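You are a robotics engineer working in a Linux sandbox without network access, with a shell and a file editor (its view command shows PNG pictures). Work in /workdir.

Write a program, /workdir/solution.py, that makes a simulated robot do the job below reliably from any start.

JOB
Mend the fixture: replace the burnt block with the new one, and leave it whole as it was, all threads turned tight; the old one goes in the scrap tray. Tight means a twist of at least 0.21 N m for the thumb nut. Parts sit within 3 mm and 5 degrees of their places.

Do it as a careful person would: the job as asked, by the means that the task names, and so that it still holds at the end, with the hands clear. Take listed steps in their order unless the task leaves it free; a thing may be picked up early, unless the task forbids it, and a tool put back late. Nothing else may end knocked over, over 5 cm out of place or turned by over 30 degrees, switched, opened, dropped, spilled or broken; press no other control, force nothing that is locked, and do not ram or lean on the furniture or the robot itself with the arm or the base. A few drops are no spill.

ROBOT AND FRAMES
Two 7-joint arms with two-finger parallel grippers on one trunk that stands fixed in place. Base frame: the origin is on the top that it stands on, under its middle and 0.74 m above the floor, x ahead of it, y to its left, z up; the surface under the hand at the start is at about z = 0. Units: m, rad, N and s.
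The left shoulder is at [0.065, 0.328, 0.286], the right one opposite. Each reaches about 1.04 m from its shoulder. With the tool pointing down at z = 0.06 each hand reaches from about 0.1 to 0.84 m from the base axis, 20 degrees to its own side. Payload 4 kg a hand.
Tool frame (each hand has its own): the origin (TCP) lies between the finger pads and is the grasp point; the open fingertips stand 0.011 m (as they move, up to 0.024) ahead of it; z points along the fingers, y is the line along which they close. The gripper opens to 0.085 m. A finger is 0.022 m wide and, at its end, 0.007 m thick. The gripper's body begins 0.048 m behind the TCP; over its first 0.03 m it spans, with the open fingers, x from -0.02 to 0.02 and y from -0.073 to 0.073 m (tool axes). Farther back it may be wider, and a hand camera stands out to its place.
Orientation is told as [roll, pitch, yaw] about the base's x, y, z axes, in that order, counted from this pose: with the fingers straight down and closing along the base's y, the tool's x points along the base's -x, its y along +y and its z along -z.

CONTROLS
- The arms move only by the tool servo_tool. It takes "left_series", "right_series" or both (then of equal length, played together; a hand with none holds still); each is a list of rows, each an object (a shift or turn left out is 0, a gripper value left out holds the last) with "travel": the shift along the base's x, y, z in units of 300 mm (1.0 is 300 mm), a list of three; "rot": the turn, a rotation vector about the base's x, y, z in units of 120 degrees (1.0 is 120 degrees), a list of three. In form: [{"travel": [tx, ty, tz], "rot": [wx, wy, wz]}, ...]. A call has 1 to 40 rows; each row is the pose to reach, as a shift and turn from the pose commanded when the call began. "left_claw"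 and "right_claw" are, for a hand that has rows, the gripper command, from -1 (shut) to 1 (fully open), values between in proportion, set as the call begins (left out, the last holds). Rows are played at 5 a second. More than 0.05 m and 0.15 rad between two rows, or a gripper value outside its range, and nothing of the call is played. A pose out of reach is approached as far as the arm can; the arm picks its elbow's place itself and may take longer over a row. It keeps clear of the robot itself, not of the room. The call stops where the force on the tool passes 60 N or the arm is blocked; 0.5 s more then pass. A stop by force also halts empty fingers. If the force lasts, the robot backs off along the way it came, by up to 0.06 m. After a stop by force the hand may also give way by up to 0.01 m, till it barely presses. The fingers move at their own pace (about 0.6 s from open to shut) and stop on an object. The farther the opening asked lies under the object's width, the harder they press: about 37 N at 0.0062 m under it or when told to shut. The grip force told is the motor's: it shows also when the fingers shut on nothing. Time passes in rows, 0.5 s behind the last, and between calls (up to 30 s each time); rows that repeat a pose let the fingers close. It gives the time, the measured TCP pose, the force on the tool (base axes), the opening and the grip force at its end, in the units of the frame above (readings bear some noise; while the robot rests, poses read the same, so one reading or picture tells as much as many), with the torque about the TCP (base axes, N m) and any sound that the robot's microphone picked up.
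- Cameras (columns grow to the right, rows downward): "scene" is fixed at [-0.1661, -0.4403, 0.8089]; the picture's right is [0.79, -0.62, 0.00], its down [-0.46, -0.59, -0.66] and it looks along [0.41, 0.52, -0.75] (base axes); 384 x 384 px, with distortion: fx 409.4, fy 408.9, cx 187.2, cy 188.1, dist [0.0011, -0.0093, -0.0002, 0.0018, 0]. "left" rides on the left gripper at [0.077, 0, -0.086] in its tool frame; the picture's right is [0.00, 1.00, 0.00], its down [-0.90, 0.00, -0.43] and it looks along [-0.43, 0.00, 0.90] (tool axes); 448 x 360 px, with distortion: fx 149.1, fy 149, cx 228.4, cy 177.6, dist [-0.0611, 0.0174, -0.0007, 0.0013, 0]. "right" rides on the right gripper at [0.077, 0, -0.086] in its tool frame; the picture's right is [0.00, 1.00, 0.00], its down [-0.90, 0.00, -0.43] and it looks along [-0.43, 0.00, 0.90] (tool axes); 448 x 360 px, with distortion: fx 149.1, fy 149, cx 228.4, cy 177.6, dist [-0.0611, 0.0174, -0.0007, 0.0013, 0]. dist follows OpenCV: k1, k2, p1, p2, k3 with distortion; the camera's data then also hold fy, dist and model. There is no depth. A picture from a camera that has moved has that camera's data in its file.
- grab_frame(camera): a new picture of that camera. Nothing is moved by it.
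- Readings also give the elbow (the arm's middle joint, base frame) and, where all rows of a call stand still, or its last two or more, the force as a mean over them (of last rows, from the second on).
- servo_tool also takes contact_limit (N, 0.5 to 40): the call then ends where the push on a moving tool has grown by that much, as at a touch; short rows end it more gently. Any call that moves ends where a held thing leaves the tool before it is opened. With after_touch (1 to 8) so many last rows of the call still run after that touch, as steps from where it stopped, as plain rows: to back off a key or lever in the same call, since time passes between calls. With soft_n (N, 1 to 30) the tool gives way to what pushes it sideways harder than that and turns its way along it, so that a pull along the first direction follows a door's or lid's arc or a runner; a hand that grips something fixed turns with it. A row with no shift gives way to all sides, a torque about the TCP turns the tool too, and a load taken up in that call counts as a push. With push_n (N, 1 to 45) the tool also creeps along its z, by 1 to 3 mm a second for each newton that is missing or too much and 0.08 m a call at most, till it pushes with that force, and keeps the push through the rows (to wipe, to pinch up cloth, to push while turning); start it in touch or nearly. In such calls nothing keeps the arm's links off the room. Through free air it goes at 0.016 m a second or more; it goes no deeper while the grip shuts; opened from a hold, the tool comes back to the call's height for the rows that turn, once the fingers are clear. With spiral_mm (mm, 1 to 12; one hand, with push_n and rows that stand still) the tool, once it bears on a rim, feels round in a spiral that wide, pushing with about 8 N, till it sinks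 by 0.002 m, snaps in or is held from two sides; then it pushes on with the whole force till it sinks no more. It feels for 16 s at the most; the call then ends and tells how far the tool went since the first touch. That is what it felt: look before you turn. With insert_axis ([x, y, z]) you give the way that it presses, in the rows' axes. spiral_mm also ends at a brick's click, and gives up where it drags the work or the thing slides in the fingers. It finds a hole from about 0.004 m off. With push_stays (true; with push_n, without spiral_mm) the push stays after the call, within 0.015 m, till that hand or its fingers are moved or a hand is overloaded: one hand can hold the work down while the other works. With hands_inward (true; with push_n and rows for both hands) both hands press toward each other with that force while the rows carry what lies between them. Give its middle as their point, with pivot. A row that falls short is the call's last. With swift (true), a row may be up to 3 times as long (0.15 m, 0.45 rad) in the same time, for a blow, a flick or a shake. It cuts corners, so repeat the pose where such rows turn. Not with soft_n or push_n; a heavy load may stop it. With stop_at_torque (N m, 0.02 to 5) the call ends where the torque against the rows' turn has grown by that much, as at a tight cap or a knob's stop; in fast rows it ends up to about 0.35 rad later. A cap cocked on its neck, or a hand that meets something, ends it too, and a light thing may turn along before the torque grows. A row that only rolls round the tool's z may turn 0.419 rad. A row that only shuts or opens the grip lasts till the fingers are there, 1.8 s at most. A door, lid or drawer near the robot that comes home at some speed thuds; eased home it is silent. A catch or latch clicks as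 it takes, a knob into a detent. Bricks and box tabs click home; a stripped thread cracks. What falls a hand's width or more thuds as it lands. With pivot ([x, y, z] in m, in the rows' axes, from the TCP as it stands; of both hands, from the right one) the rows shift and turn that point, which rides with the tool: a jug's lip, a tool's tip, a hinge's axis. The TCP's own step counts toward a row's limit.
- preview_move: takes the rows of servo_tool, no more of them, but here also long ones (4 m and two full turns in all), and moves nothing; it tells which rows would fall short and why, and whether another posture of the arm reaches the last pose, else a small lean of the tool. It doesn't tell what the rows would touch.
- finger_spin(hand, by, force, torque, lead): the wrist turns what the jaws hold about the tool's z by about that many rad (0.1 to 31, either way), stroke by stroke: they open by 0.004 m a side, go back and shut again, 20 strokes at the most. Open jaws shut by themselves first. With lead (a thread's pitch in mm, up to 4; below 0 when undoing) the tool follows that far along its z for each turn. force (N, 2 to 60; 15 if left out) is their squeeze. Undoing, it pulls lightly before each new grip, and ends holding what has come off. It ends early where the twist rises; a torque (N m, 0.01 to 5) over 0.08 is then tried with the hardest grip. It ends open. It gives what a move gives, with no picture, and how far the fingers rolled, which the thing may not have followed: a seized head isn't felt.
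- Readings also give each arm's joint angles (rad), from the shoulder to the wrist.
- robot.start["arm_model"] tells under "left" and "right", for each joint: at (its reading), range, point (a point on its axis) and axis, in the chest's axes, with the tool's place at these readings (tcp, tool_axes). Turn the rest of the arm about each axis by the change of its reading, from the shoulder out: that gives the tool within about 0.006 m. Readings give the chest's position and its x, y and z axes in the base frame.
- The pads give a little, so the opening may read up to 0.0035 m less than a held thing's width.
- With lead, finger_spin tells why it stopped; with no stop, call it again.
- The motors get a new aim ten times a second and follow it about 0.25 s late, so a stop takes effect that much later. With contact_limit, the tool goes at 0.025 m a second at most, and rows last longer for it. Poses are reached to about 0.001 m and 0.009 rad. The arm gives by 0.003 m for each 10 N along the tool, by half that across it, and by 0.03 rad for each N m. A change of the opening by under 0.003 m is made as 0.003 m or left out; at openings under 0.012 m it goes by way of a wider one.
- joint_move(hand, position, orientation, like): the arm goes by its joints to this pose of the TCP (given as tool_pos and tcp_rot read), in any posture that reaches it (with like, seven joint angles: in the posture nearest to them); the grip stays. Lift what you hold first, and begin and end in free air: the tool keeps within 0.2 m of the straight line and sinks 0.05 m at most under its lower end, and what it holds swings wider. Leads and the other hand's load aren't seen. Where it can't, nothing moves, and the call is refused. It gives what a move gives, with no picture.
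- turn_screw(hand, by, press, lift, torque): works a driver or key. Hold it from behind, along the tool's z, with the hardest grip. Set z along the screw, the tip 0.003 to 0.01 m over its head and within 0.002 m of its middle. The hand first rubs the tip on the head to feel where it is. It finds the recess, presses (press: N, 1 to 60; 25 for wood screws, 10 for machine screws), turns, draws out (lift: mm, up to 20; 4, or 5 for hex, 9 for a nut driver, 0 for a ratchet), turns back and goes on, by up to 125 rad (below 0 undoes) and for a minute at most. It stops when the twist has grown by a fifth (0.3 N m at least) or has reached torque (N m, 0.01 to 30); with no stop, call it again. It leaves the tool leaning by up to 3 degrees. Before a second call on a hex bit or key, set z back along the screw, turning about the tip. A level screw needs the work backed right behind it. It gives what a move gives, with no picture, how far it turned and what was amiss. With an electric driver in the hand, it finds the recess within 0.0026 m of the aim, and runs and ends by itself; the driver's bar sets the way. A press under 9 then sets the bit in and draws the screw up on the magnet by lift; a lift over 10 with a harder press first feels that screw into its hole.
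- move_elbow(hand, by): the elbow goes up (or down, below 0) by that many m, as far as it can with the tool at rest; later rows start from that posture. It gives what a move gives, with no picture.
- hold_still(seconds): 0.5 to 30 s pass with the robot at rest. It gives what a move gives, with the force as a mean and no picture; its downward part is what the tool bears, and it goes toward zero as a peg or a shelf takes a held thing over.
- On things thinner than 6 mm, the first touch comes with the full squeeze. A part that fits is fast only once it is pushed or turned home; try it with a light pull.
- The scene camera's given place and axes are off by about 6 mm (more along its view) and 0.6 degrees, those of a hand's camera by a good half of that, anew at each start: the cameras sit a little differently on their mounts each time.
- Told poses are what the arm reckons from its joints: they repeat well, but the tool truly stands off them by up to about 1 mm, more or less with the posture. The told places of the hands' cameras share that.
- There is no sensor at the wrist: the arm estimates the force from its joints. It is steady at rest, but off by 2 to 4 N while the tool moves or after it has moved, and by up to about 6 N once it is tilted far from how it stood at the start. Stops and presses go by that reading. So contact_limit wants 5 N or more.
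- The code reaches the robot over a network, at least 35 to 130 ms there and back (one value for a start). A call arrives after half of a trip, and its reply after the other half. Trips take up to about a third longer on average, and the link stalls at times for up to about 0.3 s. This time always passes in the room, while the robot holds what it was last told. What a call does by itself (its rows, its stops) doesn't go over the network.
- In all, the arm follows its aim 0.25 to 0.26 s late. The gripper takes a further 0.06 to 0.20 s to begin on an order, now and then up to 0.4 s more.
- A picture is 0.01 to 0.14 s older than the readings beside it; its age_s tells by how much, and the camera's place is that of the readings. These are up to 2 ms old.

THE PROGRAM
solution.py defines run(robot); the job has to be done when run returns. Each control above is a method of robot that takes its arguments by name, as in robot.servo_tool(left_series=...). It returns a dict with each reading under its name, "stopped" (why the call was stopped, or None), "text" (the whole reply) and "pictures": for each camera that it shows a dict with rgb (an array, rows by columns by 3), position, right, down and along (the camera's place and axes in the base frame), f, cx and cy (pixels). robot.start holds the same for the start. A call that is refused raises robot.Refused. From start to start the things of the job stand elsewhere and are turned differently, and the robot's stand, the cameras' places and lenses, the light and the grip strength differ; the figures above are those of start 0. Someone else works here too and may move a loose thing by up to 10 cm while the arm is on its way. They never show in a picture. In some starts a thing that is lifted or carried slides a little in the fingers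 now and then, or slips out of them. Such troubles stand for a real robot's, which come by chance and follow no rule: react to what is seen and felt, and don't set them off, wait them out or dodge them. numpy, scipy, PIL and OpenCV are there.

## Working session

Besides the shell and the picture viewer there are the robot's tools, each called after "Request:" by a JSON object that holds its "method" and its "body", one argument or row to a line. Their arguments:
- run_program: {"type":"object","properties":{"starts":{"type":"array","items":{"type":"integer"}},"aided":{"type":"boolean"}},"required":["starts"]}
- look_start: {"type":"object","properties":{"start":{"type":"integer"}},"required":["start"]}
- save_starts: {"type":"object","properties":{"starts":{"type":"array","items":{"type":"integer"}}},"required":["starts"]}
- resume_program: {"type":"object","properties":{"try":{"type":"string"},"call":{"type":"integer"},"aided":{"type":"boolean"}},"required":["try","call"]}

Start 0 reads:
time: 0.0
left_tool_pos: [0.363, 0.2813, 0.335]
left_tcp_rot: [0.0, 0.0, 0.0]
left_contact_force: [0.0, 0.0, 0.0]
left_ft_torque: [0.0, 0.0, 0.0]
left_finger_gap: 0.0851
left_finger_force: 0.1
left_joint angles: [2.054, -0.611, 1.19, 1.798, 0.562, 1.593, 2.22]
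left_elbow: [0.178, 0.5349, 0.634]
right_tool_pos: [0.4423, -0.1251, 0.2841]
right_tcp_rot: [-0.002, 0.0, 0.0]
right_contact_force: [0.0, 0.0, 0.0]
right_ft_torque: [0.0, 0.0, 0.0]
right_finger_gap: 0.0851
right_finger_force: 0.0
right_joint angles: [0.052, 0.393, -0.635, 1.525, 0.239, 1.302, 2.428]
right_elbow: [0.2182, -0.3282, 0.676]
chest position: [0.0002, 0.0, 0.2859]
chest axes: [[1.0, 0.0, 0.0], [0.0, 1.0, 0.0], [0.0, 0.0, 1.0]]
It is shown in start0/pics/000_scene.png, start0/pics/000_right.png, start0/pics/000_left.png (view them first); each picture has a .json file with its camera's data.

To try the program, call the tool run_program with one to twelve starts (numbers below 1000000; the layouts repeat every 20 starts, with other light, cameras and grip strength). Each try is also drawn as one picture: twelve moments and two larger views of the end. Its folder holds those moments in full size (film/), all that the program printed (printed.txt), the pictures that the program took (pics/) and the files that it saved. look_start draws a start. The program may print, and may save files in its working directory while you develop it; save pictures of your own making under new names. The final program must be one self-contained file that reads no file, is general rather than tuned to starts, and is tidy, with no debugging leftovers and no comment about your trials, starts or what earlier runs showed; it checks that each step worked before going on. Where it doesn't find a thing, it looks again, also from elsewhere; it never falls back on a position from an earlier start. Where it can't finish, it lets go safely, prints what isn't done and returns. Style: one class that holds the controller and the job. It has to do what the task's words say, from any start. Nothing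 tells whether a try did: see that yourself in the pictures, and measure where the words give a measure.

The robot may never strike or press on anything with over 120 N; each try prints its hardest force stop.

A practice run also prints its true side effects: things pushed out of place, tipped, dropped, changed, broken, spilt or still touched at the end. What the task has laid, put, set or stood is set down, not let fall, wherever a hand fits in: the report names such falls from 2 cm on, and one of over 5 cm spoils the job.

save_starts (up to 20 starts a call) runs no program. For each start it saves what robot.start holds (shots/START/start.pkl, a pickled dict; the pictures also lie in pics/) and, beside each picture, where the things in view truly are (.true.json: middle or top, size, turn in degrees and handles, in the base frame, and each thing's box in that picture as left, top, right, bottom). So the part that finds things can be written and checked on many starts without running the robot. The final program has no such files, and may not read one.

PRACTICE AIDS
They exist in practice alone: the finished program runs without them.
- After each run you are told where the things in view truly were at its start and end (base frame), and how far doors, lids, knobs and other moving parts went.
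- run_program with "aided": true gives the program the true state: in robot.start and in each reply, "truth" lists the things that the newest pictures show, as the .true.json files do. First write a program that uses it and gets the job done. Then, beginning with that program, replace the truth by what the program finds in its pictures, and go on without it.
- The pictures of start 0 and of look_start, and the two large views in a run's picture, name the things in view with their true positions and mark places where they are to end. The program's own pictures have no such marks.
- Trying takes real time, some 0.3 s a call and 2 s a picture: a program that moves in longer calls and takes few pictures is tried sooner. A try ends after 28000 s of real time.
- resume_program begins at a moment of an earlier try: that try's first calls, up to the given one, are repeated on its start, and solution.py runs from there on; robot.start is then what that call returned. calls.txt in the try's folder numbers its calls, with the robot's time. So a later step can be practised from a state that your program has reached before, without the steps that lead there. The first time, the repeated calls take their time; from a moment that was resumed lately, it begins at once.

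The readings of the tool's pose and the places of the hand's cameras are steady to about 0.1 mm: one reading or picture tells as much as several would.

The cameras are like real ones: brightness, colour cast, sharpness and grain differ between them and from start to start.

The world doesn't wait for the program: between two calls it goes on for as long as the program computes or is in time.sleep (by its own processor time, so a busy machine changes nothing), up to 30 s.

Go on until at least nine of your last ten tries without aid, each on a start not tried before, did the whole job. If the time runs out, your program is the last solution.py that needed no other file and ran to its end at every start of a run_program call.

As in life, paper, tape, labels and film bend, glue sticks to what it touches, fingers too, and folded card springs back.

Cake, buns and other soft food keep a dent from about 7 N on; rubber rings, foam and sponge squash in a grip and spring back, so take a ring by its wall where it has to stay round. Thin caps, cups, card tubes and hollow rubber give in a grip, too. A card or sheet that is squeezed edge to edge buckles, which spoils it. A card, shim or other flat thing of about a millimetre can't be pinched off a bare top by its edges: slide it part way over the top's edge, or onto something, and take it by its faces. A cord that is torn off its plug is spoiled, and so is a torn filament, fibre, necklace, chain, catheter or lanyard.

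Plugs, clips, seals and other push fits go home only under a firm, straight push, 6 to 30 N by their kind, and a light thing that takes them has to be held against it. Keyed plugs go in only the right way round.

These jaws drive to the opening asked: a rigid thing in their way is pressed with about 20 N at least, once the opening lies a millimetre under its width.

```bash
cd /workdir; ls -laR . | head -50; cat start0/pics/*.json; nproc; free -g; python3 -c "import cv2, numpy, scipy; print(cv2.__version__, numpy.__version__, scipy.__version__)"
```

```text
.:
total 16
drwxr-xr-x  4 agent agent 4096 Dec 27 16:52 .
drwxr-xr-x 22 root  root  4096 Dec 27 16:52 ..
drwxr-xr-x  2 agent agent 4096 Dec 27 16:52 pics
drwxr-xr-x  3 agent agent 4096 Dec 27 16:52 start0

./pics:
total 8
drwxr-xr-x 2 agent agent 4096 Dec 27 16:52 .
drwxr-xr-x 4 agent agent 4096 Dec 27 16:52 ..

./start0:
total 12
drwxr-xr-x 3 agent agent 4096 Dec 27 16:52 .
drwxr-xr-x 4 agent agent 4096 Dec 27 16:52 ..
drwxr-xr-x 2 agent agent 4096 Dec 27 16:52 pics

./start0/pics:
total 652
drwxr-xr-x 2 agent agent   4096 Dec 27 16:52 .
drwxr-xr-x 3 agent agent   4096 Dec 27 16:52 ..
-rw-r--r-- 1 agent agent    276 Jan  1  1970 000_left.json
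-rw-r--r-- 1 agent agent 230253 Jan  1  1970 000_left.png
-rw-r--r-- 1 agent agent    277 Jan  1  1970 000_right.json
-rw-r--r-- 1 agent agent 192778 Jan  1  1970 000_right.png
-rw-r--r-- 1 agent agent    277 Jan  1  1970 000_scene.json
-rw-r--r-- 1 agent agent 215413 Jan  1  1970 000_scene.png
{"position": [0.2863, 0.2809, 0.4212], "right": [-0.0004, 1.0, -0.0005], "down": [0.9032, 0.0005, 0.4292], "along": [0.4292, -0.0003, -0.9032], "f": 149.1, "cx": 228.4, "cy": 177.6, "fy": 149.0, "dist": [-0.0611, 0.0174, -0.0007, 0.0013, 0], "model": "radial", "age_s": 0.088}{"position": [0.3647, -0.1251, 0.3695], "right": [-0.0002, 1.0, -0.0011], "down": [0.9032, 0.0006, 0.4292], "along": [0.4292, -0.0009, -0.9032], "f": 149.1, "cx": 228.4, "cy": 177.6, "fy": 149.0, "dist": [-0.0611, 0.0174, -0.0007, 0.0013, 0], "model": "radial", "age_s": 0.069}{"position": [-0.1661, -0.4403, 0.8089], "right": [0.7852, -0.6192, 0.0], "down": [-0.4632, -0.5873, -0.6638], "along": [0.411, 0.5212, -0.748], "f": 409.4, "cx": 187.2, "cy": 188.1, "fy": 408.9, "dist": [0.0011, -0.0093, -0.0002, 0.0018, 0], "model": "radial", "age_s": 0.083}2
               total        used        free      shared  buff/cache   available
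Mem:               3           0           3           0           0           3
Swap:              0           0           0
4.12.0 2.3.5 1.16.1
```

View /workdir/start0/pics/000_scene.png

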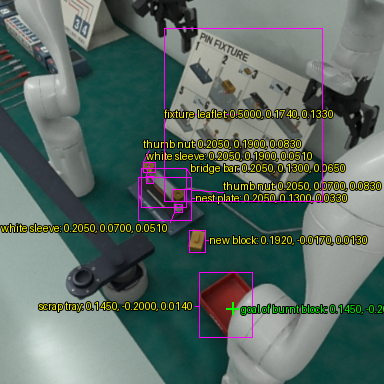

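View /workdir/start0/pics/000_right.png

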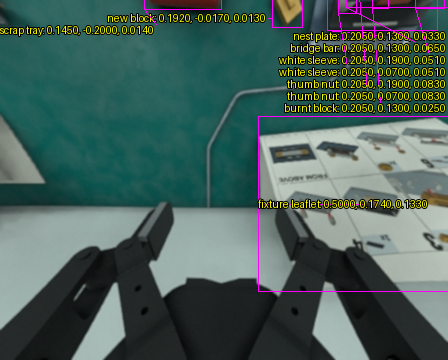

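View /workdir/start0/pics/000_left.png

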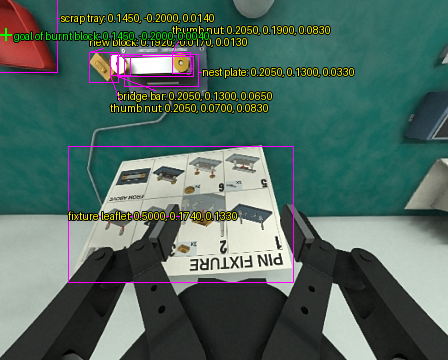

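Request:
{"method": "save_starts", "body": {
  "starts": [0,1,2,3,4,5,6,7,8,9,10,11,12,13,14,15,16,17,18,19]
}}

```text
shots/0: start.pkl, pics/000_scene.true.json, pics/000_right.true.json, pics/000_left.true.json
shots/1: start.pkl, pics/000_scene.true.json, pics/000_right.true.json, pics/000_left.true.json
shots/2: start.pkl, pics/000_scene.true.json, pics/000_right.true.json, pics/000_left.true.json
shots/3: start.pkl, pics/000_scene.true.json, pics/000_right.true.json, pics/000_left.true.json
shots/4: start.pkl, pics/000_scene.true.json, pics/000_right.true.json, pics/000_left.true.json
shots/5: start.pkl, pics/000_scene.true.json, pics/000_right.true.json, pics/000_left.true.json
shots/6: start.pkl, pics/000_scene.true.json, pics/000_right.true.json, pics/000_left.true.json
shots/7: start.pkl, pics/000_scene.true.json, pics/000_right.true.json, pics/000_left.true.json
shots/8: start.pkl, pics/000_scene.true.json, pics/000_right.true.json, pics/000_left.true.json
shots/9: start.pkl, pics/000_scene.true.json, pics/000_right.true.json, pics/000_left.true.json
shots/10: start.pkl, pics/000_scene.true.json, pics/000_right.true.json, pics/000_left.true.json
shots/11: start.pkl, pics/000_scene.true.json, pics/000_right.true.json, pics/000_left.true.json
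shots/12: start.pkl, pics/000_scene.true.json, pics/000_right.true.json, pics/000_left.true.json
shots/13: start.pkl, pics/000_scene.true.json, pics/000_right.true.json, pics/000_left.true.json
shots/14: start.pkl, pics/000_scene.true.json, pics/000_right.true.json, pics/000_left.true.json
shots/15: start.pkl, pics/000_scene.true.json, pics/000_right.true.json, pics/000_left.true.json
shots/16: start.pkl, pics/000_scene.true.json, pics/000_right.true.json, pics/000_left.true.json
shots/17: start.pkl, pics/000_scene.true.json, pics/000_right.true.json, pics/000_left.true.json
shots/18: start.pkl, pics/000_scene.true.json, pics/000_right.true.json, pics/000_left.true.json
shots/19: start.pkl, pics/000_scene.true.json, pics/000_right.true.json, pics/000_left.true.json
```

```bash
cd /workdir; ls -R shots/0; cat shots/0/pics/*.true.json; python3 -c "
import pickle
s=pickle.load(open('shots/0/start.pkl','rb'))
for k,v in s.items():
    if k=='pictures':
        for c,p in v.items(): print(c,{a:(b if a!='rgb' else b.shape) for a,b in p.items()})
    else: print(k,':',v)
"
```

```text
shots/0:
pics
start.pkl

shots/0/pics:
000_left.json
000_left.png
000_left.true.json
000_right.json
000_right.png
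000_right.true.json
000_scene.json
000_scene.png
000_scene.true.json
{"time_s": 0.0, "things": [{"name": "new block", "centre": [0.192, -0.017, 0.013], "size": [0.048, 0.03, 0.025], "yaw": 38.0, "tilt": 0, "foot_top_z": [0.0, 0.025], "box": [89, 52, 118, 82]}, {"name": "nest plate", "centre": [0.205, 0.13, 0.033], "size": [0.152, 0.056, 0.01], "yaw": -90.0, "tilt": 0, "foot_top_z": [0.028, 0.038], "box": [124, 54, 198, 86]}, {"name": "bridge bar", "centre": [0.205, 0.13, 0.065], "size": [0.152, 0.026, 0.022], "yaw": -90.0, "tilt": 0, "foot_top_z": [0.054, 0.076], "box": [117, 56, 193, 76]}, {"name": "white sleeve", "centre": [0.205, 0.19, 0.051], "size": [0.02, 0.02, 0.03], "yaw": -90.0, "tilt": 0, "foot_top_z": [0.036, 0.066]}, {"name": "white sleeve", "centre": [0.205, 0.07, 0.051], "size": [0.02, 0.02, 0.03], "yaw": -90.0, "tilt": 0, "foot_top_z": [0.036, 0.066]}, {"name": "thumb nut", "centre": [0.205, 0.19, 0.083], "size": [0.03, 0.03, 0.015], "yaw": -90.0, "tilt": 0, "foot_top_z": [0.076, 0.091], "box": [172, 52, 190, 73]}, {"name": "thumb nut", "centre": [0.205, 0.07, 0.083], "size": [0.03, 0.03, 0.015], "yaw": -90.0, "tilt": 0, "foot_top_z": [0.076, 0.091], "box": [110, 54, 130, 75]}, {"name": "burnt block", "centre": [0.205, 0.13, 0.025], "size": [0.048, 0.03, 0.025], "yaw": -90.0, "tilt": 0, "foot_top_z": [0.012, 0.037]}, {"name": "scrap tray", "top": [0.145, -0.2, 0.004], "size": [0.124, 0.094], "yaw": -93.0}, {"name": "fixture leaflet", "centre": [0.5, 0.174, 0.133], "size": [0.42, 0.193, 0.265], "yaw": -84.0, "tilt": 0, "foot_top_z": [0.0, 0.265], "box": [68, 146, 293, 282]}, {"name": "scrap tray", "centre": [0.145, -0.2, 0.014], "size": [0.13, 0.1, 0.028], "yaw": -93.0, "tilt": 0, "foot_top_z": [0.0, 0.028], "box": [-24, -12, 57, 72]}]}{"time_s": 0.0, "things":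 [{"name": "new block", "centre": [0.192, -0.017, 0.013], "size": [0.048, 0.03, 0.025], "yaw": 38.0, "tilt": 0, "foot_top_z": [0.0, 0.025], "box": [272, -7, 302, 27]}, {"name": "nest plate", "centre": [0.205, 0.13, 0.033], "size": [0.152, 0.056, 0.01], "yaw": -90.0, "tilt": 0, "foot_top_z": [0.028, 0.038], "box": [327, -19, 437, 30]}, {"name": "bridge bar", "centre": [0.205, 0.13, 0.065], "size": [0.152, 0.026, 0.022], "yaw": -90.0, "tilt": 0, "foot_top_z": [0.054, 0.076], "box": [346, -29, 484, 7]}, {"name": "white sleeve", "centre": [0.205, 0.19, 0.051], "size": [0.02, 0.02, 0.03], "yaw": -90.0, "tilt": 0, "foot_top_z": [0.036, 0.066], "box": [415, -7, 444, 8]}, {"name": "white sleeve", "centre": [0.205, 0.07, 0.051], "size": [0.02, 0.02, 0.03], "yaw": -90.0, "tilt": 0, "foot_top_z": [0.036, 0.066], "box": [338, -9, 356, 13]}, {"name": "thumb nut", "centre": [0.205, 0.19, 0.083], "size": [0.03, 0.03, 0.015], "yaw": -90.0, "tilt": 0, "foot_top_z": [0.076, 0.091], "box": [460, -31, 489, -16]}, {"name": "thumb nut", "centre": [0.205, 0.07, 0.083], "size": [0.03, 0.03, 0.015], "yaw": -90.0, "tilt": 0, "foot_top_z": [0.076, 0.091], "box": [359, -11, 376, -4]}, {"name": "burnt block", "centre": [0.205, 0.13, 0.025], "size": [0.048, 0.03, 0.025], "yaw": -90.0, "tilt": 0, "foot_top_z": [0.012, 0.037], "box": [372, -1, 388, 8]}, {"name": "scrap tray", "top": [0.145, -0.2, 0.004], "size": [0.124, 0.094], "yaw": -93.0}, {"name": "fixture leaflet", "centre": [0.5, 0.174, 0.133], "size": [0.42, 0.193, 0.265], "yaw": -84.0, "tilt": 0, "foot_top_z": [0.0, 0.265], "box": [258, 116, 469, 291]}, {"name": "scrap tray", "centre": [0.145, -0.2, 0.014], "size": [0.13, 0.1, 0.028], "yaw": -93.0, "tilt": 0, "foot_top_z": [0.0, 0.028], "box": [144, -7, 221, 9]}]}{"time_s": 0.0, "things": [{"name":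 "new block", "centre": [0.192, -0.017, 0.013], "size": [0.048, 0.03, 0.025], "yaw": 38.0, "tilt": 0, "foot_top_z": [0.0, 0.025], "box": [189, 230, 205, 252]}, {"name": "nest plate", "centre": [0.205, 0.13, 0.033], "size": [0.152, 0.056, 0.01], "yaw": -90.0, "tilt": 0, "foot_top_z": [0.028, 0.038], "box": [138, 177, 191, 220]}, {"name": "bridge bar", "centre": [0.205, 0.13, 0.065], "size": [0.152, 0.026, 0.022], "yaw": -90.0, "tilt": 0, "foot_top_z": [0.054, 0.076], "box": [141, 168, 186, 207]}, {"name": "white sleeve", "centre": [0.205, 0.19, 0.051], "size": [0.02, 0.02, 0.03], "yaw": -90.0, "tilt": 0, "foot_top_z": [0.036, 0.066], "box": [146, 176, 153, 183]}, {"name": "white sleeve", "centre": [0.205, 0.07, 0.051], "size": [0.02, 0.02, 0.03], "yaw": -90.0, "tilt": 0, "foot_top_z": [0.036, 0.066], "box": [174, 204, 182, 212]}, {"name": "thumb nut", "centre": [0.205, 0.19, 0.083], "size": [0.03, 0.03, 0.015], "yaw": -90.0, "tilt": 0, "foot_top_z": [0.076, 0.091], "box": [143, 162, 155, 172]}, {"name": "thumb nut", "centre": [0.205, 0.07, 0.083], "size": [0.03, 0.03, 0.015], "yaw": -90.0, "tilt": 0, "foot_top_z": [0.076, 0.091], "box": [172, 189, 184, 201]}, {"name": "burnt block", "centre": [0.205, 0.13, 0.025], "size": [0.048, 0.03, 0.025], "yaw": -90.0, "tilt": 0, "foot_top_z": [0.012, 0.037]}, {"name": "scrap tray", "top": [0.145, -0.2, 0.004], "size": [0.124, 0.094], "yaw": -93.0}, {"name": "fixture leaflet", "centre": [0.5, 0.174, 0.133], "size": [0.42, 0.193, 0.265], "yaw": -84.0, "tilt": 0, "foot_top_z": [0.0, 0.265], "box": [164, 28, 322, 201]}, {"name": "scrap tray", "centre": [0.145, -0.2, 0.014], "size": [0.13, 0.1, 0.028], "yaw": -93.0, "tilt": 0, "foot_top_z": [0.0, 0.028], "box": [199, 272, 252, 337]}]}stopped : None
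text : time: 0.0
left_tool_pos: [0.363, 0.2813, 0.335]
left_tcp_rot: [0.0, 0.0, 0.0]
left_contact_force: [0.0, 0.0, 0.0]
left_ft_torque: [0.0, 0.0, 0.0]
left_finger_gap: 0.0851
left_finger_force: 0.1
left_joint angles: [2.054, -0.611, 1.19, 1.798, 0.562, 1.593, 2.22]
left_elbow: [0.178, 0.5349, 0.634]
right_tool_pos: [0.4423, -0.1251, 0.2841]
right_tcp_rot: [-0.002, 0.0, 0.0]
right_contact_force: [0.0, 0.0, 0.0]
right_ft_torque: [0.0, 0.0, 0.0]
right_finger_gap: 0.0851
right_finger_force: 0.0
right_joint angles: [0.052, 0.393, -0.635, 1.525, 0.239, 1.302, 2.428]
right_elbow: [0.2182, -0.3282, 0.676]
chest position: [0.0002, 0.0, 0.2859]
chest axes: [[1.0, 0.0, 0.0], [0.0, 1.0, 0.0], [0.0, 0.0, 1.0]]
time : 0.0
left_tool_pos : [0.363, 0.2813, 0.335]
left_tcp_rot : [0.0, 0.0, 0.0]
left_contact_force : [0.0, 0.0, 0.0]
left_ft_torque : [0.0, 0.0, 0.0]
left_finger_gap : 0.0851
left_finger_force : 0.1
left_joint angles : [2.054, -0.611, 1.19, 1.798, 0.562, 1.593, 2.22]
left_elbow : [0.178, 0.5349, 0.634]
right_tool_pos : [0.4423, -0.1251, 0.2841]
right_tcp_rot : [-0.002, 0.0, 0.0]
right_contact_force : [0.0, 0.0, 0.0]
right_ft_torque : [0.0, 0.0, 0.0]
right_finger_gap : 0.0851
right_finger_force : 0.0
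right_joint angles : [0.052, 0.393, -0.635, 1.525, 0.239, 1.302, 2.428]
right_elbow : [0.2182, -0.3282, 0.676]
chest position : [0.0002, 0.0, 0.2859]
chest axes : [[1.0, 0.0, 0.0], [0.0, 1.0, 0.0], [0.0, 0.0, 1.0]]
scene {'position': array([-0.1661, -0.4403,  0.8089]), 'right': array([ 0.7852, -0.6192,  0.    ]), 'down': array([-0.4632, -0.5873, -0.6638]), 'along': array([ 0.411 ,  0.5212, -0.748 ]), 'f': 409.4, 'cx': 187.2, 'cy': 188.1, 'fy': 408.9, 'dist': array([ 0.0011, -0.0093, -0.0002,  0.0018,  0.    ]), 'model': 'radial', 'age_s': 0.083, 'rgb': (384, 384, 3)}
right {'position': array([ 0.3647, -0.1251,  0.3695]), 'right': array([-2.0e-04,  1.0e+00, -1.1e-03]), 'down': array([9.032e-01, 6.000e-04, 4.292e-01]), 'along': array([ 4.292e-01, -9.000e-04, -9.032e-01]), 'f': 149.1, 'cx': 228.4, 'cy': 177.6, 'fy': 149.0, 'dist': array([-0.0611,  0.0174, -0.0007,  0.0013,  0.    ]), 'model': 'radial', 'age_s': 0.069, 'rgb': (360, 448, 3)}
left {'position': array([0.2863, 0.2809, 0.4212]), 'right': array([-4.e-04,  1.e+00, -5.e-04]), 'down': array([9.032e-01, 5.000e-04, 4.292e-01]), 'along': array([ 4.292e-01, -3.000e-04, -9.032e-01]), 'f': 149.1, 'cx': 228.4, 'cy': 177.6, 'fy': 149.0, 'dist': array([-0.0611,  0.0174, -0.0007,  0.0013,  0.    ]), 'model': 'radial', 'age_s': 0.088, 'rgb': (360, 448, 3)}
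arm_model : {'left': {'at': [2.05373, -0.61139, 1.19101, 1.79786, 0.56182, 1.59383, 2.21936], 'range': [[-3.05433, 3.05433], [-2.19911, 2.19911], [-3.05433, 3.05433], [0.03491, 2.53073], [-3.05433, 3.05433], [-2.04204, 2.04204], [-3.05433, 3.05433]], 'point': [[0.06, 0.33, -0.1283], [0.0648, 0.3275, 0.0], [0.1265, 0.4315, 0.1723], [0.1782, 0.5353, 0.348], [0.2998, 0.366, 0.3562], [0.3636, 0.2816, 0.3586], [0.3634, 0.2814, 0.1911]], 'axis': [[0.0, 0.0, -1.0], [0.8857, -0.4643, 0.0], [0.2665, 0.5084, 0.8189], [0.6814, 0.5015, -0.5331], [0.6042, -0.7965, 0.023], [0.7967, 0.6043, -0.0007], [-0.0006, -0.0003, -1.0]], 'slides': [False, False, False, False, False, False, False], 'tcp': [0.3633, 0.2813, 0.0491], 'tool_axes': [[-1.0, -0.0003, 0.0006], [-0.0003, 1.0, -0.0003], [-0.0006, -0.0003, -1.0]]}, 'right': {'at': [0.05184, 0.39305, -0.63547, 1.52629, 0.23841, 1.30184, 2.42723], 'range': [[-3.05433, 3.05433], [-2.19911, 2.19911], [-3.05433, 3.05433], [0.03491, 2.53073], [-3.05433, 3.05433], [-2.04204, 2.04204], [-3.05433, 3.05433]], 'point': [[0.06, -0.33, -0.1283], [0.0603, -0.3354, 0.0], [0.1411, -0.3376, 0.1944], [0.2178, -0.3284, 0.3902], [0.3658, -0.1919, 0.336], [0.4428, -0.1248, 0.3077], [0.4425, -0.1249, 0.1403]], 'axis': [[0.0, 0.0, 1.0], [-0.0519, 0.9987, 0.0], [-0.3825, -0.0199, -0.9237], [-0.5893, 0.7753, 0.2273], [-0.728, -0.6315, 0.2669], [-0.6554, 0.7553, -0.0002], [0.0008, 0.001, 1.0]], 'slides': [False, False, False, False, False, False, False], 'tcp': [0.4424, -0.125, -0.0018], 'tool_axes': [[-1.0, -0.0002, 0.0008], [-0.0002, 1.0, -0.001], [-0.0008, -0.001, -1.0]]}}
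```

```bash
cd /workdir; python3 -c "
import json
for s in range(20):
    d={}
    for c in ['scene','left','right']:
        t=json.load(open(f'shots/{s}/pics/000_{c}.true.json'))['things']
        for x in t:
            d[(x['name'],tuple(x.get('centre',x.get('top'))))]=x
    print('--',s)
    for k,x in d.items():
        if 'top' in x: continue
        print('   ',x['name'],k[1],x['size'],x['yaw'])
"
python3 -c "
from PIL import Image
W=Image.new('RGB',(384*5,384*4))
for s in range(20):
    W.paste(Image.open(f'shots/{s}/pics/000_scene.png'),((s%5)*384,(s//5)*384))
W.save('/tmp/scenes.png')
W=Image.new('RGB',(448*5,360*4))
for s in range(20):
    W.paste(Image.open(f'shots/{s}/pics/000_left.png'),((s%5)*448,(s//5)*360))
W.save('/tmp/lefts.png')
"
```

```text
-- 0
    new block (0.192, -0.017, 0.013) [0.048, 0.03, 0.025] 38.0
    nest plate (0.205, 0.13, 0.033) [0.152, 0.056, 0.01] -90.0
    bridge bar (0.205, 0.13, 0.065) [0.152, 0.026, 0.022] -90.0
    white sleeve (0.205, 0.19, 0.051) [0.02, 0.02, 0.03] -90.0
    white sleeve (0.205, 0.07, 0.051) [0.02, 0.02, 0.03] -90.0
    thumb nut (0.205, 0.19, 0.083) [0.03, 0.03, 0.015] -90.0
    thumb nut (0.205, 0.07, 0.083) [0.03, 0.03, 0.015] -90.0
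    burnt block (0.205, 0.13, 0.025) [0.048, 0.03, 0.025] -90.0
    fixture leaflet (0.5, 0.174, 0.133) [0.42, 0.193, 0.265] -84.0
    scrap tray (0.145, -0.2, 0.014) [0.13, 0.1, 0.028] -93.0
-- 1
    new block (0.068, 0.102, 0.013) [0.048, 0.03, 0.025] 130.0
    nest plate (0.205, 0.23, 0.033) [0.152, 0.056, 0.01] -90.0
    bridge bar (0.205, 0.23, 0.065) [0.152, 0.026, 0.022] -90.0
    white sleeve (0.205, 0.29, 0.051) [0.02, 0.02, 0.03] -90.0
    thumb nut (0.205, 0.29, 0.083) [0.03, 0.03, 0.015] -90.0
    thumb nut (0.205, 0.17, 0.083) [0.03, 0.03, 0.015] -90.0
    fixture leaflet (0.442, 0.327, 0.133) [0.42, 0.193, 0.265] -79.0
    scrap tray (0.145, -0.1, 0.014) [0.13, 0.1, 0.028] -93.0
-- 2
    new block (0.071, 0.093, 0.013) [0.048, 0.03, 0.025] 64.0
    nest plate (0.205, 0.13, 0.033) [0.152, 0.056, 0.01] -90.0
    bridge bar (0.205, 0.13, 0.065) [0.152, 0.026, 0.022] -90.0
    white sleeve (0.205, 0.19, 0.051) [0.02, 0.02, 0.03] -90.0
    white sleeve (0.205, 0.07, 0.051) [0.02, 0.02, 0.03] -90.0
    thumb nut (0.205, 0.19, 0.083) [0.03, 0.03, 0.015] -90.0
    thumb nut (0.205, 0.07, 0.083) [0.03, 0.03, 0.015] -90.0
    fixture leaflet (0.471, 0.171, 0.133) [0.42, 0.193, 0.265] -78.0
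    scrap tray (0.137, -0.08, 0.014) [0.13, 0.1, 0.028] -98.0
-- 3
    new block (0.056, 0.165, 0.013) [0.048, 0.03, 0.025] 140.0
    nest plate (0.205, 0.13, 0.033) [0.152, 0.056, 0.01] -90.0
    bridge bar (0.205, 0.13, 0.065) [0.152, 0.026, 0.022] -90.0
    white sleeve (0.205, 0.19, 0.051) [0.02, 0.02, 0.03] -90.0
    white sleeve (0.205, 0.07, 0.051) [0.02, 0.02, 0.03] -90.0
    thumb nut (0.205, 0.19, 0.083) [0.03, 0.03, 0.015] -90.0
    thumb nut (0.205, 0.07, 0.083) [0.03, 0.03, 0.015] -90.0
    fixture leaflet (0.473, 0.202, 0.133) [0.42, 0.193, 0.265] -75.0
    scrap tray (0.154, -0.057, 0.014) [0.13, 0.1, 0.028] -25.0
-- 4
    new block (0.213, -0.049, 0.013) [0.048, 0.03, 0.025] 167.0
    nest plate (0.205, 0.13, 0.033) [0.152, 0.056, 0.01] -90.0
    bridge bar (0.205, 0.13, 0.065) [0.152, 0.026, 0.022] -90.0
    white sleeve (0.205, 0.19, 0.051) [0.02, 0.02, 0.03] -90.0
    white sleeve (0.205, 0.07, 0.051) [0.02, 0.02, 0.03] -90.0
    thumb nut (0.205, 0.19, 0.083) [0.03, 0.03, 0.015] -90.0
    thumb nut (0.205, 0.07, 0.083) [0.03, 0.03, 0.015] -90.0
    burnt block (0.205, 0.13, 0.025) [0.048, 0.03, 0.025] -90.0
    fixture leaflet (0.503, 0.203, 0.133) [0.42, 0.193, 0.265] -93.0
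    scrap tray (0.145, -0.2, 0.014) [0.13, 0.1, 0.028] -93.0
-- 5
    new block (0.236, 0.169, 0.013) [0.048, 0.03, 0.025] 52.0
    nest plate (0.155, 0.13, 0.033) [0.152, 0.056, 0.01] -90.0
    bridge bar (0.155, 0.13, 0.065) [0.152, 0.026, 0.022] -90.0
    white sleeve (0.155, 0.19, 0.051) [0.02, 0.02, 0.03] -90.0
    white sleeve (0.155, 0.07, 0.051) [0.02, 0.02, 0.03] -90.0
    thumb nut (0.155, 0.19, 0.083) [0.03, 0.03, 0.015] -90.0
    thumb nut (0.155, 0.07, 0.083) [0.03, 0.03, 0.015] -90.0
    fixture leaflet (0.423, 0.082, 0.133) [0.42, 0.193, 0.265] -81.0
    scrap tray (0.189, -0.132, 0.014) [0.13, 0.1, 0.028] -176.0
-- 6
    new block (0.073, 0.092, 0.013) [0.048, 0.03, 0.025] -102.0
    nest plate (0.205, 0.13, 0.033) [0.152, 0.056, 0.01] -90.0
    bridge bar (0.205, 0.13, 0.065) [0.152, 0.026, 0.022] -90.0
    white sleeve (0.205, 0.19, 0.051) [0.02, 0.02, 0.03] -90.0
    white sleeve (0.205, 0.07, 0.051) [0.02, 0.02, 0.03] -90.0
    thumb nut (0.205, 0.19, 0.083) [0.03, 0.03, 0.015] -90.0
    thumb nut (0.205, 0.07, 0.083) [0.03, 0.03, 0.015] -90.0
    fixture leaflet (0.463, 0.147, 0.133) [0.42, 0.193, 0.265] -84.0
-- 7
    new block (0.111, 0.202, 0.013) [0.048, 0.03, 0.025] -62.0
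    nest plate (0.205, 0.13, 0.033) [0.152, 0.056, 0.01] -90.0
    bridge bar (0.205, 0.13, 0.065) [0.152, 0.026, 0.022] -90.0
    white sleeve (0.205, 0.19, 0.051) [0.02, 0.02, 0.03] -90.0
    white sleeve (0.205, 0.07, 0.051) [0.02, 0.02, 0.03] -90.0
    thumb nut (0.205, 0.19, 0.083) [0.03, 0.03, 0.015] -90.0
    thumb nut (0.205, 0.07, 0.083) [0.03, 0.03, 0.015] -90.0
    fixture leaflet (0.439, 0.176, 0.133) [0.42, 0.193, 0.265] -82.0
-- 8
    new block (0.245, -0.015, 0.013) [0.048, 0.03, 0.025] 31.0
    nest plate (0.205, 0.13, 0.033) [0.152, 0.056, 0.01] -90.0
    bridge bar (0.205, 0.13, 0.065) [0.152, 0.026, 0.022] -90.0
    white sleeve (0.205, 0.19, 0.051) [0.02, 0.02, 0.03] -90.0
    white sleeve (0.205, 0.07, 0.051) [0.02, 0.02, 0.03] -90.0
    thumb nut (0.205, 0.19, 0.083) [0.03, 0.03, 0.015] -90.0
    thumb nut (0.205, 0.07, 0.083) [0.03, 0.03, 0.015] -90.0
    fixture leaflet (0.497, 0.179, 0.133) [0.42, 0.193, 0.265] -82.0
    scrap tray (0.145, -0.2, 0.014) [0.13, 0.1, 0.028] -93.0
-- 9
    new block (0.073, 0.101, 0.013) [0.048, 0.03, 0.025] -60.0
    nest plate (0.205, 0.13, 0.033) [0.152, 0.056, 0.01] -90.0
    bridge bar (0.205, 0.13, 0.065) [0.152, 0.026, 0.022] -90.0
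    white sleeve (0.205, 0.19, 0.051) [0.02, 0.02, 0.03] -90.0
    white sleeve (0.205, 0.07, 0.051) [0.02, 0.02, 0.03] -90.0
    thumb nut (0.205, 0.19, 0.083) [0.03, 0.03, 0.015] -90.0
    thumb nut (0.205, 0.07, 0.083) [0.03, 0.03, 0.015] -90.0
    fixture leaflet (0.477, 0.247, 0.133) [0.42, 0.193, 0.265] -77.0
    scrap tray (0.26, -0.077, 0.014) [0.13, 0.1, 0.028] 121.0
-- 10
    new block (0.08, 0.118, 0.013) [0.048, 0.03, 0.025] 18.0
    nest plate (0.205, 0.23, 0.033) [0.152, 0.056, 0.01] -90.0
    bridge bar (0.205, 0.23, 0.065) [0.152, 0.026, 0.022] -90.0
    white sleeve (0.205, 0.29, 0.051) [0.02, 0.02, 0.03] -90.0
    white sleeve (0.205, 0.17, 0.051) [0.02, 0.02, 0.03] -90.0
    thumb nut (0.205, 0.29, 0.083) [0.03, 0.03, 0.015] -90.0
    thumb nut (0.205, 0.17, 0.083) [0.03, 0.03, 0.015] -90.0
    burnt block (0.205, 0.23, 0.025) [0.048, 0.03, 0.025] -90.0
    fixture leaflet (0.489, 0.291, 0.133) [0.42, 0.193, 0.265] -91.0
    scrap tray (0.232, -0.053, 0.014) [0.13, 0.1, 0.028] 173.0
-- 11
    new block (0.057, 0.074, 0.013) [0.048, 0.03, 0.025] -171.0
    nest plate (0.155, 0.13, 0.033) [0.152, 0.056, 0.01] -90.0
    bridge bar (0.155, 0.13, 0.065) [0.152, 0.026, 0.022] -90.0
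    white sleeve (0.155, 0.19, 0.051) [0.02, 0.02, 0.03] -90.0
    white sleeve (0.155, 0.07, 0.051) [0.02, 0.02, 0.03] -90.0
    thumb nut (0.155, 0.19, 0.083) [0.03, 0.03, 0.015] -90.0
    thumb nut (0.155, 0.07, 0.083) [0.03, 0.03, 0.015] -90.0
    burnt block (0.155, 0.13, 0.025) [0.048, 0.03, 0.025] -90.0
    fixture leaflet (0.455, 0.124, 0.133) [0.42, 0.193, 0.265] -93.0
    scrap tray (0.217, -0.137, 0.014) [0.13, 0.1, 0.028] 117.0
-- 12
    new block (0.141, -0.022, 0.013) [0.048, 0.03, 0.025] -131.0
    nest plate (0.105, 0.13, 0.033) [0.152, 0.056, 0.01] -90.0
    bridge bar (0.105, 0.13, 0.065) [0.152, 0.026, 0.022] -90.0
    white sleeve (0.105, 0.19, 0.051) [0.02, 0.02, 0.03] -90.0
    white sleeve (0.105, 0.07, 0.051) [0.02, 0.02, 0.03] -90.0
    thumb nut (0.105, 0.19, 0.083) [0.03, 0.03, 0.015] -90.0
    thumb nut (0.105, 0.07, 0.083) [0.03, 0.03, 0.015] -90.0
    burnt block (0.105, 0.13, 0.025) [0.048, 0.03, 0.025] -90.0
    fixture leaflet (0.338, 0.143, 0.133) [0.42, 0.193, 0.265] -86.0
-- 13
    new block (0.201, 0.025, 0.013) [0.048, 0.03, 0.025] 158.0
    nest plate (0.155, 0.18, 0.033) [0.152, 0.056, 0.01] -90.0
    bridge bar (0.155, 0.18, 0.065) [0.152, 0.026, 0.022] -90.0
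    white sleeve (0.155, 0.24, 0.051) [0.02, 0.02, 0.03] -90.0
    white sleeve (0.155, 0.12, 0.051) [0.02, 0.02, 0.03] -90.0
    thumb nut (0.155, 0.24, 0.083) [0.03, 0.03, 0.015] -90.0
    thumb nut (0.155, 0.12, 0.083) [0.03, 0.03, 0.015] -90.0
    fixture leaflet (0.438, 0.185, 0.133) [0.42, 0.193, 0.265] -86.0
-- 14
    new block (0.175, -0.083, 0.013) [0.048, 0.03, 0.025] -111.0
    nest plate (0.205, 0.13, 0.033) [0.152, 0.056, 0.01] -90.0
    bridge bar (0.205, 0.13, 0.065) [0.152, 0.026, 0.022] -90.0
    white sleeve (0.205, 0.19, 0.051) [0.02, 0.02, 0.03] -90.0
    white sleeve (0.205, 0.07, 0.051) [0.02, 0.02, 0.03] -90.0
    thumb nut (0.205, 0.19, 0.083) [0.03, 0.03, 0.015] -90.0
    thumb nut (0.205, 0.07, 0.083) [0.03, 0.03, 0.015] -90.0
    fixture leaflet (0.444, 0.226, 0.133) [0.42, 0.193, 0.265] -88.0
-- 15
    new block (0.305, 0.113, 0.013) [0.048, 0.03, 0.025] 67.0
    nest plate (0.205, 0.08, 0.033) [0.152, 0.056, 0.01] -90.0
    bridge bar (0.205, 0.08, 0.065) [0.152, 0.026, 0.022] -90.0
    white sleeve (0.205, 0.14, 0.051) [0.02, 0.02, 0.03] -90.0
    white sleeve (0.205, 0.02, 0.051) [0.02, 0.02, 0.03] -90.0
    thumb nut (0.205, 0.14, 0.083) [0.03, 0.03, 0.015] -90.0
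    thumb nut (0.205, 0.02, 0.083) [0.03, 0.03, 0.015] -90.0
    burnt block (0.205, 0.08, 0.025) [0.048, 0.03, 0.025] -90.0
    fixture leaflet (0.474, 0.168, 0.133) [0.42, 0.193, 0.265] -82.0
    scrap tray (0.243, -0.159, 0.014) [0.13, 0.1, 0.028] -26.0
-- 16
    new block (0.268, -0.123, 0.013) [0.048, 0.03, 0.025] -134.0
    nest plate (0.205, 0.13, 0.033) [0.152, 0.056, 0.01] -90.0
    bridge bar (0.205, 0.13, 0.065) [0.152, 0.026, 0.022] -90.0
    white sleeve (0.205, 0.19, 0.051) [0.02, 0.02, 0.03] -90.0
    white sleeve (0.205, 0.07, 0.051) [0.02, 0.02, 0.03] -90.0
    thumb nut (0.205, 0.19, 0.083) [0.03, 0.03, 0.015] -90.0
    thumb nut (0.205, 0.07, 0.083) [0.03, 0.03, 0.015] -90.0
    burnt block (0.205, 0.13, 0.025) [0.048, 0.03, 0.025] -90.0
    fixture leaflet (0.47, 0.225, 0.133) [0.42, 0.193, 0.265] -78.0
    scrap tray (0.145, -0.2, 0.014) [0.13, 0.1, 0.028] -93.0
-- 17
    new block (0.282, -0.093, 0.013) [0.048, 0.03, 0.025] 81.0
    nest plate (0.195, -0.23, 0.033) [0.152, 0.056, 0.01] 90.0
    bridge bar (0.195, -0.23, 0.065) [0.152, 0.026, 0.022] 90.0
    white sleeve (0.195, -0.29, 0.051) [0.02, 0.02, 0.03] 90.0
    white sleeve (0.195, -0.17, 0.051) [0.02, 0.02, 0.03] 90.0
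    thumb nut (0.195, -0.29, 0.083) [0.03, 0.03, 0.015] 90.0
    thumb nut (0.195, -0.17, 0.083) [0.03, 0.03, 0.015] 90.0
    scrap tray (0.255, 0.1, 0.014) [0.13, 0.1, 0.028] 87.0
-- 18
    new block (0.239, 0.074, 0.013) [0.048, 0.03, 0.025] -136.0
    nest plate (0.205, 0.23, 0.033) [0.152, 0.056, 0.01] -90.0
    bridge bar (0.205, 0.23, 0.065) [0.152, 0.026, 0.022] -90.0
    white sleeve (0.205, 0.29, 0.051) [0.02, 0.02, 0.03] -90.0
    white sleeve (0.205, 0.17, 0.051) [0.02, 0.02, 0.03] -90.0
    thumb nut (0.205, 0.29, 0.083) [0.03, 0.03, 0.015] -90.0
    thumb nut (0.205, 0.17, 0.083) [0.03, 0.03, 0.015] -90.0
    fixture leaflet (0.441, 0.221, 0.133) [0.42, 0.193, 0.265] -86.0
    scrap tray (0.145, -0.1, 0.014) [0.13, 0.1, 0.028] -93.0
-- 19
    new block (0.125, 0.227, 0.013) [0.048, 0.03, 0.025] -84.0
    nest plate (0.205, 0.13, 0.033) [0.152, 0.056, 0.01] -90.0
    bridge bar (0.205, 0.13, 0.065) [0.152, 0.026, 0.022] -90.0
    white sleeve (0.205, 0.19, 0.051) [0.02, 0.02, 0.03] -90.0
    white sleeve (0.205, 0.07, 0.051) [0.02, 0.02, 0.03] -90.0
    thumb nut (0.205, 0.19, 0.083) [0.03, 0.03, 0.015] -90.0
    thumb nut (0.205, 0.07, 0.083) [0.03, 0.03, 0.015] -90.0
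    fixture leaflet (0.461, 0.255, 0.133) [0.42, 0.193, 0.265] -77.0
    scrap tray (0.207, -0.156, 0.014) [0.13, 0.1, 0.028] 125.0
```

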